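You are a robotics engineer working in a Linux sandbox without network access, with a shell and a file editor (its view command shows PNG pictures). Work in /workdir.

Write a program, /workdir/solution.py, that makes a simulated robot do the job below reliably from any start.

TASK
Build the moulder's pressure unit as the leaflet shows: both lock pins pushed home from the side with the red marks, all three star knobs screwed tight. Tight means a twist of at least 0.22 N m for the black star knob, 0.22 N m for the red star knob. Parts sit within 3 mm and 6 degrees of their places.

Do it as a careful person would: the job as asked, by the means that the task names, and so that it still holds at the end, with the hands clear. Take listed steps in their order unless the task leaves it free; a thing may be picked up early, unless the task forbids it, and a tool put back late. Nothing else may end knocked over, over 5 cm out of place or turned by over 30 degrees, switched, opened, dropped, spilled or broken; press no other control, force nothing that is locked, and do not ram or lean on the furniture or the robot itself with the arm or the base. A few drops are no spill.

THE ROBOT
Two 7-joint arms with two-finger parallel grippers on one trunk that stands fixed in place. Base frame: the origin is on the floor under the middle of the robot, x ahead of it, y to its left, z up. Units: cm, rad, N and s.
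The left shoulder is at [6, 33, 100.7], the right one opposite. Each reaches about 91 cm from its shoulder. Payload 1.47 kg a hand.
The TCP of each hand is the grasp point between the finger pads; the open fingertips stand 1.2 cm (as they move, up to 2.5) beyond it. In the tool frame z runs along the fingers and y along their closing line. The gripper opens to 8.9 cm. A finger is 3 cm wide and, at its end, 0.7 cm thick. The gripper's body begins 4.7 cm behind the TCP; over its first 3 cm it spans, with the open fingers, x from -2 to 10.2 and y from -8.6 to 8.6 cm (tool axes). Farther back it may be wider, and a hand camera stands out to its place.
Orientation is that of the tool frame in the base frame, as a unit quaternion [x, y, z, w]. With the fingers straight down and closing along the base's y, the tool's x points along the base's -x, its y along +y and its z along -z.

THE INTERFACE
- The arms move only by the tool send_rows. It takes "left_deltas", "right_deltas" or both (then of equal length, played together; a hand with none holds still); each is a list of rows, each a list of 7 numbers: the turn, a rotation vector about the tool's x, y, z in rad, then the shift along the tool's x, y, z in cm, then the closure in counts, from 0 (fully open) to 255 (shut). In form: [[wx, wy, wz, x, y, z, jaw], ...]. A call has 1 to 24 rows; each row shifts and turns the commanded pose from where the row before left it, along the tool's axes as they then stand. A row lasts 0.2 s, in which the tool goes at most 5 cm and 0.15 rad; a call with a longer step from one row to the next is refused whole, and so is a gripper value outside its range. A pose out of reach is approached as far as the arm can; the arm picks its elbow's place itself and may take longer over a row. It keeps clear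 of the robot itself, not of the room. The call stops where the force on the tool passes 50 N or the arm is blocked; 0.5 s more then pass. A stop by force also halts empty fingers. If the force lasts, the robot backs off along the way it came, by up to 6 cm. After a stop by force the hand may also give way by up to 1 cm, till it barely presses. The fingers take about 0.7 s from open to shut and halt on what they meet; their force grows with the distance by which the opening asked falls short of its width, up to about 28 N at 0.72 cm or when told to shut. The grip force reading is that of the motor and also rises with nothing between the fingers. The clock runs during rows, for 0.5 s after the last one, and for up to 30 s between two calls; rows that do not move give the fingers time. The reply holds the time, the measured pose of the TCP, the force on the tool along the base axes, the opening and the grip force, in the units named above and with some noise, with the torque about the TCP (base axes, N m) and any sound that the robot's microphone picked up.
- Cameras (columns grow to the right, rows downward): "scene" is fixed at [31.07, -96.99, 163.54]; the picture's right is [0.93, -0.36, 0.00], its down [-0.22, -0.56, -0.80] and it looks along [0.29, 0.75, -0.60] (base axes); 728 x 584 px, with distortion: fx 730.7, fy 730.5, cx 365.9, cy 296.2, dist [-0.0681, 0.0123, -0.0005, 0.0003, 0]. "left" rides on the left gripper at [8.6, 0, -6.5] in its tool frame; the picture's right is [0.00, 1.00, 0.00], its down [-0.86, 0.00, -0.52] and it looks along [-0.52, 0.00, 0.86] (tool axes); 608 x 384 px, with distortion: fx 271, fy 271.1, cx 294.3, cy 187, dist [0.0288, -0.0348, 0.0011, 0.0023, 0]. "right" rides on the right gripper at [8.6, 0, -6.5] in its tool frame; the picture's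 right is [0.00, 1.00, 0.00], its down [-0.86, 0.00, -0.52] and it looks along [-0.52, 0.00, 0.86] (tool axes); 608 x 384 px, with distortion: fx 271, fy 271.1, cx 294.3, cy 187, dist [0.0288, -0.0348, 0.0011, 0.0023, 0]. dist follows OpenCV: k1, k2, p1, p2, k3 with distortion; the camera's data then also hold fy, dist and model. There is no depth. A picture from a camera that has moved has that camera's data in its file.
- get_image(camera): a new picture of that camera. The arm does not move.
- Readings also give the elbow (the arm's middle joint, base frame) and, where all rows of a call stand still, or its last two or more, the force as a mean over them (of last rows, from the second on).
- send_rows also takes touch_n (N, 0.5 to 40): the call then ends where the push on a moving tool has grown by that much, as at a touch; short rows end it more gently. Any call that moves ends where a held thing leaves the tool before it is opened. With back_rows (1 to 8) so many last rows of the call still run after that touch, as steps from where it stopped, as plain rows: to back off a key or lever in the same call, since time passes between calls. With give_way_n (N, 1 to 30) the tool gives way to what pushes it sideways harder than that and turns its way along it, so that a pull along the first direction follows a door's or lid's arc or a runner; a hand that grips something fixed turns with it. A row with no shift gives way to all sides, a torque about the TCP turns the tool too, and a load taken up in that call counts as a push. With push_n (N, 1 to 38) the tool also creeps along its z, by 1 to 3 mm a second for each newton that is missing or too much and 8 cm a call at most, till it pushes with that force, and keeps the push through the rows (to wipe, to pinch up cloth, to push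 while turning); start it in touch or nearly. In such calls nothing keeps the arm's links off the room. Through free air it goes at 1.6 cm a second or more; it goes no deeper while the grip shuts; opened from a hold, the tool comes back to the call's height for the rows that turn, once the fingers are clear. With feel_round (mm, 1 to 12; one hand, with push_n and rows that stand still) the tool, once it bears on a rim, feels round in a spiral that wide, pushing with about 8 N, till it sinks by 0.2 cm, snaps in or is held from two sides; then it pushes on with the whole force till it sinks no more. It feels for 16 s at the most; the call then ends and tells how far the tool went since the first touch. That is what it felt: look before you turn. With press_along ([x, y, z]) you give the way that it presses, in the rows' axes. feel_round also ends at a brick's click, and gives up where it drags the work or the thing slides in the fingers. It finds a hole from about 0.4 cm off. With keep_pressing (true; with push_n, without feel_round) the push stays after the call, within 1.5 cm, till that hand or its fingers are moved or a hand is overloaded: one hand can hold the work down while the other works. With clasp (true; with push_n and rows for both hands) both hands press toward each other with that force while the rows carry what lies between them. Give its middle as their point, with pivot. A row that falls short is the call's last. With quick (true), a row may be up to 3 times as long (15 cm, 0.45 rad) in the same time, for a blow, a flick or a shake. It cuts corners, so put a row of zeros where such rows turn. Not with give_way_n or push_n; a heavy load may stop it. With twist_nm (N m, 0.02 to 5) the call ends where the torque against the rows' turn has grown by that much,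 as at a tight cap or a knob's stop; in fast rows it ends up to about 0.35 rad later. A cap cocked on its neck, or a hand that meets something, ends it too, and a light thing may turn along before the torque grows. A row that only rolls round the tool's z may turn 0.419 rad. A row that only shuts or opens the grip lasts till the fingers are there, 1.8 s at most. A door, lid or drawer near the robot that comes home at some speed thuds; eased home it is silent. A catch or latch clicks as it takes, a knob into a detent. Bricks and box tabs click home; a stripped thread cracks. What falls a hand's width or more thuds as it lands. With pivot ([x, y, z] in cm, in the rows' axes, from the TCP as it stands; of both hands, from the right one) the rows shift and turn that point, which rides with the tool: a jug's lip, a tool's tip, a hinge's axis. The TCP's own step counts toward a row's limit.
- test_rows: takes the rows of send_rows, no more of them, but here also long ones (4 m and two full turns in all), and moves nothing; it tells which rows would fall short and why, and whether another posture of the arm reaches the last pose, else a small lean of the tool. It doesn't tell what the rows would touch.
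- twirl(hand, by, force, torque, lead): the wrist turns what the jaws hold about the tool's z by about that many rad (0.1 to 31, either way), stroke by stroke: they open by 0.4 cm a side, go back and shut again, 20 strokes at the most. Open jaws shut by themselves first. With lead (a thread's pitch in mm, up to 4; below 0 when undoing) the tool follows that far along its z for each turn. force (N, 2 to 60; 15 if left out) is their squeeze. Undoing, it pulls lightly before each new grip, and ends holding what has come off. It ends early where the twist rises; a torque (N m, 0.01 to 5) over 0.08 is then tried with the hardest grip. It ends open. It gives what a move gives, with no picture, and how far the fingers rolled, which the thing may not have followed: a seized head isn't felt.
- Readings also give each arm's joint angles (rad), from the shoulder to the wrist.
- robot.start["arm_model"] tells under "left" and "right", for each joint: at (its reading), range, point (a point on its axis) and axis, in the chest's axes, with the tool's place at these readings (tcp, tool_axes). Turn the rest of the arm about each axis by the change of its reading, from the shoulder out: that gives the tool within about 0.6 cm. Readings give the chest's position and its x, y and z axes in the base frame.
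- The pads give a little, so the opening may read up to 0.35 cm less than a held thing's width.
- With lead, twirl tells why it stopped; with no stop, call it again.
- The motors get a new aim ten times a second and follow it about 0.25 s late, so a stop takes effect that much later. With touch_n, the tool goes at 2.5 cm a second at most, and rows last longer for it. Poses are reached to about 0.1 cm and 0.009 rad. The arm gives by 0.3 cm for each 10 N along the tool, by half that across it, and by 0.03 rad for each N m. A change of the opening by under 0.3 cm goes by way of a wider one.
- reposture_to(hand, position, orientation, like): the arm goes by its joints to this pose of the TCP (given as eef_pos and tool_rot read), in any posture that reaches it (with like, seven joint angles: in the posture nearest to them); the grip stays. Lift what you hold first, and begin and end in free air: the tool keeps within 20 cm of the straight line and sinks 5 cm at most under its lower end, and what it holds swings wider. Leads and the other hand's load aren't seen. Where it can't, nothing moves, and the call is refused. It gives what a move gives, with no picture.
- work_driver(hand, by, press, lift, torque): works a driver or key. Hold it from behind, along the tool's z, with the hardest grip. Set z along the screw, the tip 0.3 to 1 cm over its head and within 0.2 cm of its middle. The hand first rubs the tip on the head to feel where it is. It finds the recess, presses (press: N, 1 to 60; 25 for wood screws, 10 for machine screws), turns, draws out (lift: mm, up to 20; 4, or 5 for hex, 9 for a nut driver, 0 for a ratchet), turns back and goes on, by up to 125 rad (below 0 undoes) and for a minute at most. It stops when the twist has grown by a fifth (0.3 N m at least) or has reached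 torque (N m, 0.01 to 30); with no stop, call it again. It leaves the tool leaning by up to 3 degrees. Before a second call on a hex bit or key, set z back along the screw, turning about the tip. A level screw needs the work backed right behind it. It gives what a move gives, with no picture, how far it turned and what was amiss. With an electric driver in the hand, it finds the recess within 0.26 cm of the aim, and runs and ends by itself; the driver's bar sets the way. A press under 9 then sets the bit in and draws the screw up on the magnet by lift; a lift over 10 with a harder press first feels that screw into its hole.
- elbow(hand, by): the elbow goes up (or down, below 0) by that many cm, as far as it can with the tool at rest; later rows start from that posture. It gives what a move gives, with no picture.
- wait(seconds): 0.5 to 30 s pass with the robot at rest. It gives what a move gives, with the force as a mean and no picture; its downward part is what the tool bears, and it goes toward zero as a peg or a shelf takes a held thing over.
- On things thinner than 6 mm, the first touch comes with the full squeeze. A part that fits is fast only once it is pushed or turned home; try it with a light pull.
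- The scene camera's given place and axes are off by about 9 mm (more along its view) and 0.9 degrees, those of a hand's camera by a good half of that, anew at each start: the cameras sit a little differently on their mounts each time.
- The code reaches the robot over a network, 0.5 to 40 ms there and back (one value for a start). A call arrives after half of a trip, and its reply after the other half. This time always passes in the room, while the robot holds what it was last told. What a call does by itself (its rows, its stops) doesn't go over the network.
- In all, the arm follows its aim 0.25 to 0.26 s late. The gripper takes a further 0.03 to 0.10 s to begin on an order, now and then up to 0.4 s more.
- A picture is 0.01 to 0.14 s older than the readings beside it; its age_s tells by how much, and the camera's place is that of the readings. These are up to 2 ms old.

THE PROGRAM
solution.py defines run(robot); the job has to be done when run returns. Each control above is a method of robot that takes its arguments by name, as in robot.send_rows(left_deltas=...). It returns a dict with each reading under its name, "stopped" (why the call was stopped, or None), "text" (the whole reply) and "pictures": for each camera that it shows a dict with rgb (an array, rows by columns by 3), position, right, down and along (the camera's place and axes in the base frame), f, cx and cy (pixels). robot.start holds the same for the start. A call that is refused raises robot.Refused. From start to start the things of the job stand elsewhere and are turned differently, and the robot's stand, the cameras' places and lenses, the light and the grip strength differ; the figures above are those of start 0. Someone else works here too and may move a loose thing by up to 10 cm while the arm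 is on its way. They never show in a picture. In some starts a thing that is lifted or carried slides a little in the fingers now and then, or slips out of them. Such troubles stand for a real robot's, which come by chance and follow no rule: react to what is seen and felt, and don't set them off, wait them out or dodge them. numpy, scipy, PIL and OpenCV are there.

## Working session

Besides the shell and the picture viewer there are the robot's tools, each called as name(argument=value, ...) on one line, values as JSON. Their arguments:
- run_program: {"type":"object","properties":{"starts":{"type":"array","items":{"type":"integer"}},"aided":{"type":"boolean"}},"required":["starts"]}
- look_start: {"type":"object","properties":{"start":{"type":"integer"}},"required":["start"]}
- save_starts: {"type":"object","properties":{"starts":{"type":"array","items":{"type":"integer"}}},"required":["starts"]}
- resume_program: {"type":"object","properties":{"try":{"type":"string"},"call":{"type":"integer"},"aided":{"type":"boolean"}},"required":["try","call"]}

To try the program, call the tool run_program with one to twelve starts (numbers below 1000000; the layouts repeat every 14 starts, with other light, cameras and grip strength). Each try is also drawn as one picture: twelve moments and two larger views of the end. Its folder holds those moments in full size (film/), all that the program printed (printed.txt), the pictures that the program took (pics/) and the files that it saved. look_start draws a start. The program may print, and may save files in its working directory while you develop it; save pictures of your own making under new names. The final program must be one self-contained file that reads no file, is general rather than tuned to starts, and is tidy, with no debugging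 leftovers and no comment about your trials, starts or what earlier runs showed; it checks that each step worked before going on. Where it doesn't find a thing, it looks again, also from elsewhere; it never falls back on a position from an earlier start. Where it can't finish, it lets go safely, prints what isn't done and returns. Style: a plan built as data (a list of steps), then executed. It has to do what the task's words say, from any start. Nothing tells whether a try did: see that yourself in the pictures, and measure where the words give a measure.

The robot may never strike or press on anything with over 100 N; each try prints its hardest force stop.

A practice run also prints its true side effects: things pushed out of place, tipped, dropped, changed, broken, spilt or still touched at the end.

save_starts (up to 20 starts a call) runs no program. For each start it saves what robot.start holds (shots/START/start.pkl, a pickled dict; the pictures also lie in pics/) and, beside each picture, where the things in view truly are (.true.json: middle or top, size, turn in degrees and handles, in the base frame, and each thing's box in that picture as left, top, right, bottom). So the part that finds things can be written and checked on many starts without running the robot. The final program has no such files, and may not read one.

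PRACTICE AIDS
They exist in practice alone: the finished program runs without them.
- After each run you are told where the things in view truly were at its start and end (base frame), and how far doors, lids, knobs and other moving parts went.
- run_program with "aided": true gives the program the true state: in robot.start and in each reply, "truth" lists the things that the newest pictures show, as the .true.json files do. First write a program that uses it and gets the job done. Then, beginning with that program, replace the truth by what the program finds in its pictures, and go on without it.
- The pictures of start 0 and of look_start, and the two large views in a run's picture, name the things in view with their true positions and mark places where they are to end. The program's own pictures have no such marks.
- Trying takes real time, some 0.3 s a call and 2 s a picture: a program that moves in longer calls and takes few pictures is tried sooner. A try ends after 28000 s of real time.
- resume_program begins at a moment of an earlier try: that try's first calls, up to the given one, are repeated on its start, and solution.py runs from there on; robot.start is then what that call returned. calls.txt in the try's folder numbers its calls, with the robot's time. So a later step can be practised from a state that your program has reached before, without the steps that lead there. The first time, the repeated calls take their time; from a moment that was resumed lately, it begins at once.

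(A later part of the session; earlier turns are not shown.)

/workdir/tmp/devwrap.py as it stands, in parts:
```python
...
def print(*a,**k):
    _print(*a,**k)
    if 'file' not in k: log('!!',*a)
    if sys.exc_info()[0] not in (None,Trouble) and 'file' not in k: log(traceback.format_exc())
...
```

run_program(starts=[200,209,210,211,212,213,201,203,206,208])

```text
start 200: the program ran to its end; ended at 1128 s after 743 calls; force stops 0; side effects: none; picture: runs/021_start200/film.png
truly, at the start (base frame, cm): moulder bed middle [58.2, 5.3, 77.0], turned -90.0 degrees; side guide middle [79.4, 30.4, 76.1], turned -95.0 degrees; bridge upright middle [59.5, -9.5, 80.2], turned -90.0 degrees; lock pin middle [60.9, -22.0, 76.3], turned -90.0 degrees; nylon washer middle [80.5, -10.5, 75.9], turned -90.0 degrees; side guide middle [61.9, 47.4, 76.1], turned -70.0 degrees; bridge upright middle [59.5, -16.0, 80.2], turned -90.0 degrees; lock pin middle [60.9, -27.0, 76.3], turned -90.0 degrees; nylon washer middle [80.5, -17.0, 75.9], turned -90.0 degrees; pressure plate middle [61.6, 31.3, 79.2], turned -102.0 degrees; gap sleeve middle [53.7, -24.8, 76.1], turned -99.0 degrees; bridge bar middle [81.5, 9.5, 76.5], turned -90.0 degrees; black star knob middle [69.4, -15.4, 76.3], turned -88.0 degrees; black star knob middle [74.2, -21.7, 76.3], turned -29.0 degrees; red star knob middle [70.5, -36.6, 75.3], turned 67.0 degrees
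truly, at the end (base frame, cm): moulder bed middle [58.2, 5.3, 77.0], turned -91.0 degrees; side guide middle [58.3, -0.7, 77.4], turned -91.0 degrees; bridge upright middle [58.4, 15.3, 81.6], turned -92.0 degrees; lock pin middle [58.1, 15.3, 77.6], turned -90.0 degrees; nylon washer middle [58.4, 15.3, 85.0], turned -16.0 degrees; side guide middle [58.3, 11.3, 77.4], turned -91.0 degrees; bridge upright middle [58.2, -4.7, 81.6], turned -92.0 degrees; lock pin middle [57.8, -4.7, 77.6], turned -89.0 degrees; nylon washer middle [58.3, -4.7, 85.0], turned -76.0 degrees; pressure plate middle [58.3, 5.3, 82.1], turned -92.0 degrees; bridge bar middle [58.3, 5.3, 84.3], turned -91.0 degrees; black star knob middle [58.3, -4.7, 86.6], turned -102.0 degrees; black star knob middle [58.5, 15.3, 86.6], turned -21.0 degrees; red star knob middle [58.3, 5.3, 86.1], turned 65.0 degrees
The pressure unit is built.

start 209: the program ran to its end; ended at 1133 s after 744 calls; force stops 0; side effects: none; picture: runs/021_start209/film.png
truly, at the start (base frame, cm): moulder bed middle [65.4, 4.5, 77.0], turned -90.0 degrees; side guide middle [66.5, 36.5, 76.1], turned -90.0 degrees; bridge upright middle [59.5, -14.5, 80.2], turned -90.0 degrees; lock pin middle [60.9, -27.0, 76.3], turned -90.0 degrees; nylon washer middle [80.5, -15.5, 75.9], turned -90.0 degrees; side guide middle [67.9, 45.7, 75.9], turned -57.0 degrees; bridge upright middle [59.5, -21.0, 80.2], turned -90.0 degrees; lock pin middle [60.9, -32.0, 76.3], turned -90.0 degrees; nylon washer middle [80.5, -22.0, 75.9], turned -90.0 degrees; pressure plate middle [60.3, 28.2, 79.2], turned -179.0 degrees; gap sleeve middle [87.8, -33.5, 75.1], turned 94.0 degrees; bridge bar middle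 [81.5, 4.5, 76.5], turned -90.0 degrees; black star knob middle [54.0, 13.7, 76.3], turned 163.0 degrees; black star knob middle [65.9, -41.3, 75.3], turned -120.0 degrees; red star knob middle [73.8, -27.2, 76.3], turned 75.0 degrees; blue parts board middle [69.5, 4.5, 75.2], turned -90.0 degrees
truly, at the end (base frame, cm): moulder bed middle [65.4, 4.5, 77.0], turned -90.0 degrees; side guide middle [65.6, 10.5, 77.4], turned -90.0 degrees; lock pin middle [65.2, 14.5, 77.6], turned -89.0 degrees; nylon washer middle [65.5, -5.5, 85.0], turned -58.0 degrees; side guide middle [65.5, -1.5, 77.4], turned -91.0 degrees; bridge upright middle [65.5, 14.5, 81.5], turned -92.0 degrees; nylon washer middle [65.5, 14.4, 85.0], turned -60.0 degrees; pressure plate middle [65.6, 4.5, 82.1], turned 89.0 degrees; bridge bar middle [65.5, 4.4, 84.3], turned -90.0 degrees; black star knob middle [65.5, -5.5, 86.6], turned 137.0 degrees; black star knob middle [65.5, 14.5, 86.6], turned -86.0 degrees; red star knob middle [65.6, 4.5, 86.1], turned 78.0 degrees
The pressure unit is built.

start 210: the program ran to its end; ended at 1062 s after 691 calls; force stops 0; side effects: none; picture: runs/021_start210/film.png
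truly, at the start (base frame, cm): moulder bed middle [66.0, 7.4, 77.0], turned 83.0 degrees; side guide middle [76.3, 39.7, 76.1], turned -119.0 degrees; bridge upright middle [59.5, -9.5, 80.2], turned -90.0 degrees; lock pin middle [60.9, -22.0, 76.3], turned -90.0 degrees; nylon washer middle [80.5, -10.5, 75.9], turned -90.0 degrees; side guide middle [62.2, 49.3, 76.1], turned 162.0 degrees; bridge upright middle [59.5, -16.0, 80.2], turned -90.0 degrees; lock pin middle [60.9, -27.0, 76.3], turned -90.0 degrees; nylon washer middle [80.5, -17.0, 75.9], turned -90.0 degrees; pressure plate middle [60.8, 29.7, 79.2], turned 174.0 degrees; gap sleeve middle [54.9, -19.1, 76.1], turned -53.0 degrees; bridge bar middle [81.5, 9.5, 76.5], turned -90.0 degrees; black star knob middle [74.7, -14.8, 76.3], turned 132.0 degrees; black star knob middle [75.1, -36.8, 75.3], turned -119.0 degrees; red star knob middle [91.2, -28.1, 75.3], turned -123.0 degrees; blue parts board middle [69.5, 9.5, 75.2], turned -90.0 degrees
truly, at the end (base frame, cm): moulder bed middle [65.8, 7.4, 77.0], turned 83.0 degrees; side guide middle [66.5, 13.4, 77.4], turned -97.0 degrees; bridge upright middle [64.5, -2.5, 81.5], turned -98.0 degrees; lock pin middle [67.3, 17.3, 77.6], turned 82.0 degrees; nylon washer middle [66.9, 17.4, 85.0], turned -83.0 degrees; side guide middle [64.9, 1.5, 77.4], turned 83.0 degrees; bridge upright middle [66.9, 17.4, 81.5], turned -99.0 degrees; lock pin middle [64.8, -2.5, 77.6], turned 83.0 degrees; nylon washer middle [64.4, -2.5, 85.0], turned -68.0 degrees; pressure plate middle [65.7, 7.5, 82.1], turned 82.0 degrees; gap sleeve middle [65.8, 7.4, 82.7], turned -34.0 degrees; bridge bar middle [65.6, 7.4, 84.3], turned -97.0 degrees; black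 star knob middle [64.5, -2.5, 86.6], turned 111.0 degrees; black star knob middle [66.9, 17.4, 86.6], turned -88.0 degrees; red star knob middle [65.7, 7.5, 86.1], turned -119.0 degrees
The pressure unit is built.

start 211: the program ran to its end; ended at 1088 s after 699 calls; force stops 0; side effects: none; picture: runs/021_start211/film.png
truly, at the start (base frame, cm): moulder bed middle [65.4, 4.5, 77.0], turned -90.0 degrees; side guide middle [76.9, 24.7, 76.1], turned 10.0 degrees; bridge upright middle [59.5, -14.5, 80.2], turned -90.0 degrees; lock pin middle [60.9, -27.0, 76.3], turned -90.0 degrees; nylon washer middle [80.5, -15.5, 75.9], turned -90.0 degrees; side guide middle [63.3, 51.4, 75.1], turned -119.0 degrees; bridge upright middle [59.5, -21.0, 80.2], turned -90.0 degrees; lock pin middle [60.9, -32.0, 76.3], turned -90.0 degrees; nylon washer middle [80.5, -22.0, 75.9], turned -90.0 degrees; pressure plate middle [63.5, 26.0, 79.2], turned -90.0 degrees; gap sleeve middle [83.4, -28.9, 76.1], turned -44.0 degrees; bridge bar middle [81.5, 4.5, 76.5], turned -90.0 degrees; black star knob middle [59.5, -40.3, 75.3], turned 138.0 degrees; black star knob middle [75.1, -28.9, 76.3], turned 120.0 degrees; red star knob middle [74.0, -15.7, 76.3], turned 90.0 degrees
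truly, at the end (base frame, cm): moulder bed middle [65.4, 4.5, 77.0], turned -90.0 degrees; side guide middle [65.5, 10.5, 77.4], turned 89.0 degrees; bridge upright middle [65.5, -5.5, 81.5], turned -91.0 degrees; lock pin middle [65.1, -5.5, 77.6], turned -90.0 degrees; nylon washer middle [65.5, 14.5, 85.0], turned -61.0 degrees; side guide middle [65.5, -1.5, 77.4], turned -90.0 degrees; bridge upright middle [65.5, 14.5, 81.5], turned -92.0 degrees; lock pin middle [65.2, 14.5, 77.6], turned -90.0 degrees; nylon washer middle [65.4, -5.5, 85.0], turned -46.0 degrees; pressure plate middle [65.5, 4.5, 82.1], turned -91.0 degrees; bridge bar middle [65.5, 4.4, 84.3], turned -90.0 degrees; black star knob middle [65.5, 14.5, 86.6], turned 152.0 degrees; black star knob middle [65.5, -5.5, 86.6], turned 130.0 degrees; red star knob middle [65.5, 4.5, 86.1], turned 75.0 degrees
put on side guide 1: the fingers missed the side guide
The pressure unit is built.

start 212: the program ran to its end; ended at 1219 s after 776 calls; force stops 0; side effects: none; picture: runs/021_start212/film.png
truly, at the start (base frame, cm): moulder bed middle [65.3, 6.5, 77.0], turned -65.0 degrees; side guide middle [61.3, 31.5, 76.1], turned 72.0 degrees; bridge upright middle [59.5, -14.5, 80.2], turned -90.0 degrees; lock pin middle [60.9, -27.0, 76.3], turned -90.0 degrees; nylon washer middle [80.5, -15.5, 75.9], turned -90.0 degrees; side guide middle [76.8, 35.1, 76.1], turned 171.0 degrees; bridge upright middle [59.5, -21.0, 80.2], turned -90.0 degrees; lock pin middle [60.9, -32.0, 76.3], turned -90.0 degrees; nylon washer middle [80.5, -22.0, 75.9], turned -90.0 degrees; pressure plate middle [59.9, 48.0, 78.9], turned 47.0 degrees; gap sleeve middle [54.0,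 -37.7, 75.1], turned 175.0 degrees; bridge bar middle [81.5, 4.5, 76.5], turned -90.0 degrees; black star knob middle [71.6, -36.9, 75.7], turned -58.0 degrees; black star knob middle [69.5, -43.6, 75.3], turned -154.0 degrees; red star knob middle [74.2, -27.0, 76.3], turned 149.0 degrees
truly, at the end (base frame, cm): moulder bed middle [65.3, 6.5, 77.0], turned -65.0 degrees; side guide middle [67.9, 1.1, 77.4], turned 114.0 degrees; bridge upright middle [69.6, -2.6, 81.5], turned -67.0 degrees; lock pin middle [60.9, 15.4, 77.6], turned -65.0 degrees; nylon washer middle [69.6, -2.5, 85.0], turned -39.0 degrees; side guide middle [62.9, 12.0, 77.4], turned 114.0 degrees; bridge upright middle [61.2, 15.6, 81.5], turned -66.0 degrees; lock pin middle [69.2, -2.7, 77.6], turned -64.0 degrees; nylon washer middle [61.2, 15.6, 85.0], turned -96.0 degrees; pressure plate middle [65.3, 6.5, 82.1], turned 114.0 degrees; gap sleeve middle [65.3, 6.5, 82.7], turned -179.0 degrees; bridge bar middle [65.4, 6.6, 84.3], turned -65.0 degrees; black star knob middle [69.6, -2.6, 86.6], turned 26.0 degrees; black star knob middle [61.2, 15.6, 86.6], turned -124.0 degrees; red star knob middle [65.3, 6.5, 86.1], turned 154.0 degrees
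screw on black star knob 2: the black star knob is not where it was
The pressure unit is built.

start 213: the program ran to its end; ended at 1224 s after 737 calls; force stops 0; side effects: none; picture: runs/021_start213/film.png
truly, at the start (base frame, cm): moulder bed middle [66.5, 7.3, 77.0], turned -180.0 degrees; side guide middle [66.5, 36.5, 76.1], turned -90.0 degrees; bridge upright middle [59.5, -14.5, 80.2], turned -90.0 degrees; lock pin middle [60.9, -27.0, 76.3], turned -90.0 degrees; nylon washer middle [80.5, -15.5, 75.9], turned -90.0 degrees; side guide middle [59.7, 47.5, 75.8], turned -173.0 degrees; bridge upright middle [59.5, -21.0, 80.2], turned -90.0 degrees; lock pin middle [60.9, -32.0, 76.3], turned -90.0 degrees; nylon washer middle [80.5, -22.0, 75.9], turned -90.0 degrees; pressure plate middle [68.2, 26.3, 79.2], turned 17.0 degrees; gap sleeve middle [50.9, -29.0, 74.9], turned -92.0 degrees; bridge bar middle [81.5, 4.5, 76.5], turned -90.0 degrees; black star knob middle [68.9, -6.9, 76.3], turned 131.0 degrees; black star knob middle [60.1, -6.8, 76.3], turned -4.0 degrees; red star knob middle [72.7, -20.1, 76.3], turned -85.0 degrees; blue parts board middle [69.5, 4.5, 75.2], turned -90.0 degrees
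truly, at the end (base frame, cm): moulder bed middle [66.5, 7.3, 77.0], turned -180.0 degrees; side guide middle [60.5, 7.2, 77.4], turned 179.0 degrees; bridge upright middle [56.5, 7.1, 81.5], turned -1.0 degrees; lock pin middle [56.4, 7.5, 77.6], turned -179.0 degrees; nylon washer middle [76.5, 7.2, 85.0], turned -79.0 degrees; side guide middle [72.5, 7.2, 77.4], turned 0.0 degrees; bridge upright middle [76.5, 7.2, 81.5], turned -1.0 degrees; lock pin middle [76.5, 7.6, 77.6], turned -180.0 degrees; nylon washer middle [56.4, 7.1, 85.0], turned -92.0 degrees; pressure plate middle [66.5, 7.3, 82.1], turned -1.0 degrees; gap sleeve middle [66.6, 7.2, 82.7], turned 163.0 degrees; bridge bar middle [66.5, 7.2, 84.3], turned 1.0 degrees; black star knob middle [56.5, 7.1, 86.6], turned 112.0 degrees; black star knob middle [76.5, 7.2, 86.6], turned -8.0 degrees; red star knob middle [66.5, 7.3, 86.1], turned -93.0 degrees
put on the gap sleeve: the gap sleeve is not where it was
The pressure unit is built.

start 201: the program ran to its end; ended at 345 s after 164 calls; force stops 0; side effects: pu upright0 on the floor; picture: runs/021_start201/film.png
truly, at the start (base frame, cm): moulder bed middle [65.5, 13.7, 77.0], turned 7.0 degrees; side guide middle [63.5, 59.4, 75.1], turned -47.0 degrees; bridge upright middle [59.5, -9.5, 80.2], turned -90.0 degrees; lock pin middle [60.9, -22.0, 76.3], turned -90.0 degrees; nylon washer middle [80.5, -10.5, 75.9], turned -90.0 degrees; side guide middle [78.2, 35.7, 76.1], turned 166.0 degrees; bridge upright middle [59.5, -16.0, 80.2], turned -90.0 degrees; lock pin middle [60.9, -27.0, 76.3], turned -90.0 degrees; nylon washer middle [80.5, -17.0, 75.9], turned -90.0 degrees; pressure plate middle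 [60.4, 36.8, 79.2], turned -175.0 degrees; gap sleeve middle [75.8, -14.9, 76.1], turned 38.0 degrees; bridge bar middle [81.5, 9.5, 76.5], turned -90.0 degrees; black star knob middle [73.6, -24.0, 76.3], turned -81.0 degrees; black star knob middle [57.2, -34.4, 75.3], turned -8.0 degrees; red star knob middle [64.0, -34.9, 75.3], turned -82.0 degrees; blue parts board middle [69.5, 9.5, 75.2], turned -90.0 degrees
truly, at the end (base frame, cm): moulder bed middle [65.5, 13.7, 77.0], turned 7.0 degrees; side guide middle [63.5, 59.4, 75.1], turned -47.0 degrees; bridge upright middle [41.2, -13.0, 0.9], turned 89.0 degrees; lock pin middle [60.9, -22.0, 76.3], turned -90.0 degrees; nylon washer middle [80.5, -10.5, 75.9], turned -90.0 degrees; side guide middle [78.2, 35.7, 76.1], turned 166.0 degrees; bridge upright middle [75.5, 15.1, 81.5], turned 7.0 degrees; lock pin middle [60.9, -27.0, 76.3], turned -90.0 degrees; nylon washer middle [80.5, -17.0, 75.9], turned -90.0 degrees; pressure plate middle [60.4, 36.8, 79.2], turned -175.0 degrees; gap sleeve middle [75.8, -14.9, 76.1], turned 38.0 degrees; bridge bar middle [81.5, 9.5, 76.5], turned -90.0 degrees; black star knob middle [73.6, -24.0, 76.3], turned -81.0 degrees; black star knob middle [57.2, -34.4, 75.3], turned -8.0 degrees; red star knob middle [64.0, -34.9, 75.3], turned -82.0 degrees
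stand upright 2: the left arm did not get through: stopped (left hand): the held thing left the tool; the commanded pose is now the measured one
The upright has left the fingers.
stand upright 2: there is no way to take the upright
stand upright 2: there is no way to take the upright
stand upright 2: there is no way to take the upright
stand upright 2: there is no way to take the upright
Not done: stand upright 2; push in lock pin 1; push in lock pin 2; put on side guide 1; put on side guide 2; lay in the pressure plate; put on the gap sleeve; put on the bridge bar; put on washer 1; put on washer 2; screw on black star knob 1; screw on black star knob 2; screw on the red star knob; check lock pin 1; check lock pin 2

start 203: the program ran to its end; ended at 1198 s after 754 calls; force stops 0; side effects: none; picture: runs/021_start203/film.png
truly, at the start (base frame, cm): moulder bed middle [65.1, 3.5, 77.0], turned -90.0 degrees; side guide middle [75.3, 27.9, 76.1], turned -147.0 degrees; bridge upright middle [59.3, -15.6, 80.2], turned -90.0 degrees; lock pin middle [60.8, -28.1, 76.3], turned -90.0 degrees; nylon washer middle [80.3, -16.4, 75.9], turned -90.0 degrees; side guide middle [74.6, 50.6, 75.1], turned 55.0 degrees; bridge upright middle [59.4, -22.1, 80.2], turned -90.0 degrees; lock pin middle [60.9, -33.1, 76.3], turned -90.0 degrees; nylon washer middle [80.4, -22.9, 75.9], turned -90.0 degrees; pressure plate middle [56.7, 26.0, 79.2], turned 83.0 degrees; gap sleeve middle [69.2, -26.6, 76.1], turned 160.0 degrees; bridge bar middle [81.2, 3.6, 76.5], turned -90.0 degrees; black star knob middle [70.3, -15.5, 76.3], turned -90.0 degrees; black star knob middle [91.9, -18.5, 75.3], turned -146.0 degrees; red star knob middle [76.7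, -32.9, 76.3], turned -129.0 degrees; blue parts board middle [69.2, 3.5, 75.2], turned -90.0 degrees
truly, at the end (base frame, cm): moulder bed middle [64.9, 3.5, 77.0], turned -90.0 degrees; side guide middle [64.9, 9.6, 77.4], turned -90.0 degrees; bridge upright middle [65.0, -6.5, 81.5], turned -91.0 degrees; lock pin middle [64.6, 13.5, 77.6], turned -90.0 degrees; side guide middle [65.0, -2.5, 77.4], turned 89.0 degrees; bridge upright middle [64.9, 13.5, 81.5], turned -92.0 degrees; lock pin middle [64.6, -6.4, 77.6], turned -91.0 degrees; nylon washer middle [64.9, 13.5, 85.0], turned -123.0 degrees; pressure plate middle [65.0, 3.5, 82.1], turned 89.0 degrees; bridge bar middle [64.9, 3.5, 84.3], turned -90.0 degrees; black star knob middle [65.0, -6.5, 86.6], turned -145.0 degrees; black star knob middle [64.9, 13.5, 86.6], turned -179.0 degrees; red star knob middle [65.0, 3.5, 86.1], turned -99.0 degrees
put on washer 2: the fingers met something by the washer
put on washer 2: the right arm did not get through: stopped (right hand): the held thing left the tool; the commanded pose is now the measured one
The washer has left the fingers.
The pressure unit is built.

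start 206: the program ran to its end; ended at 1178 s after 728 calls; force stops 0; side effects: none; picture: runs/021_start206/film.png
truly, at the start (base frame, cm): moulder bed middle [70.4, 10.9, 77.0], turned -91.0 degrees; side guide middle [54.5, 35.6, 76.1], turned 171.0 degrees; bridge upright middle [59.5, -4.5, 80.2], turned -90.0 degrees; lock pin middle [60.9, -17.0, 76.3], turned -90.0 degrees; nylon washer middle [80.5, -5.5, 75.9], turned -90.0 degrees; side guide middle [59.2, 54.7, 76.1], turned 30.0 degrees; bridge upright middle [59.5, -11.0, 80.2], turned -90.0 degrees; lock pin middle [60.9, -22.0, 76.3], turned -90.0 degrees; nylon washer middle [80.5, -12.0, 75.9], turned -90.0 degrees; pressure plate middle [68.7, 32.5, 79.2], turned 103.0 degrees; gap sleeve middle [84.7, -0.2, 76.1], turned 106.0 degrees; bridge bar middle [81.5, 14.5, 76.5], turned -90.0 degrees; black star knob middle [53.1, -24.8, 76.3], turned 114.0 degrees; black star knob middle [56.5, 7.1, 76.3], turned -44.0 degrees; red star knob middle [72.5, -26.7, 75.7], turned 70.0 degrees; blue parts board middle [69.5, 14.5, 75.2], turned -90.0 degrees
truly, at the end (base frame, cm): moulder bed middle [70.4, 10.9, 77.0], turned -91.0 degrees; side guide middle [70.4, 4.9, 77.4], turned 88.0 degrees; bridge upright middle [70.8, 20.9, 81.5], turned -93.0 degrees; lock pin middle [70.4, 20.9, 77.6], turned -92.0 degrees; nylon washer middle [70.8, 20.9, 85.0], turned -92.0 degrees; side guide middle [70.6, 16.9, 77.4], turned 88.0 degrees; bridge upright middle [70.3, 0.9, 81.5], turned -93.0 degrees; lock pin middle [69.8, 1.0, 77.6], turned -92.0 degrees; nylon washer middle [70.3, 0.9, 85.0], turned -62.0 degrees; pressure plate middle [70.6, 10.8, 82.1], turned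 88.0 degrees; gap sleeve middle [70.6, 10.8, 82.7], turned 96.0 degrees; bridge bar middle [70.6, 10.9, 84.3], turned -91.0 degrees; black star knob middle [70.8, 20.9, 86.6], turned 123.0 degrees; black star knob middle [70.3, 0.9, 86.6], turned -77.0 degrees; red star knob middle [70.6, 10.8, 86.1], turned 161.0 degrees
The pressure unit is built.

start 208: the program ran to its end; ended at 1299 s after 787 calls; force stops 0; side effects: none; picture: runs/021_start208/film.png
truly, at the start (base frame, cm): moulder bed middle [69.7, 9.8, 77.0], turned -91.0 degrees; side guide middle [73.5, 31.2, 76.1], turned 179.0 degrees; bridge upright middle [59.5, -9.5, 80.2], turned -90.0 degrees; lock pin middle [60.9, -22.0, 76.3], turned -90.0 degrees; nylon washer middle [80.5, -10.5, 75.9], turned -90.0 degrees; side guide middle [60.6, 57.2, 75.1], turned 163.0 degrees; bridge upright middle [59.5, -16.0, 80.2], turned -90.0 degrees; lock pin middle [60.9, -27.0, 76.3], turned -90.0 degrees; nylon washer middle [80.5, -17.0, 75.9], turned -90.0 degrees; pressure plate middle [62.7, 34.8, 79.2], turned 6.0 degrees; gap sleeve middle [57.4, -33.4, 75.1], turned 49.0 degrees; bridge bar middle [81.5, 9.5, 76.5], turned -90.0 degrees; black star knob middle [77.1, -36.7, 75.3], turned -19.0 degrees; black star knob middle [75.5, -17.0, 76.3], turned -176.0 degrees; red star knob middle [91.2, -28.4, 75.3], turned -71.0 degrees
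truly, at the end (base frame, cm): moulder bed middle [69.7, 9.8, 77.0], turned -91.0 degrees; side guide middle [70.0, 15.8, 77.4], turned -91.0 degrees; bridge upright middle [70.0, 19.8, 81.5], turned -93.0 degrees; lock pin middle [69.6, 19.8, 77.6], turned -91.0 degrees; nylon washer middle [70.0, 19.8, 85.0], turned -78.0 degrees; side guide middle [69.7, 3.8, 77.4], turned 88.0 degrees; bridge upright middle [69.6, -0.2, 81.5], turned -92.0 degrees; lock pin middle [69.3, -0.2, 77.6], turned -91.0 degrees; nylon washer middle [69.7, -0.2, 85.0], turned -61.0 degrees; pressure plate middle [69.9, 9.8, 82.1], turned -92.0 degrees; bridge bar middle [69.9, 9.7, 84.3], turned -91.0 degrees; black star knob middle [70.0, 19.8, 86.6], turned 20.0 degrees; black star knob middle [69.6, -0.2, 86.6], turned 168.0 degrees; red star knob middle [69.9, 9.8, 86.1], turned -75.0 degrees
screw on black star knob 2: the right arm did not get through: stopped (right hand): the held thing left the tool; the commanded pose is now the measured one
The black star knob has left the fingers.
screw on black star knob 2: the fingers missed the black star knob
The pressure unit is built.
```

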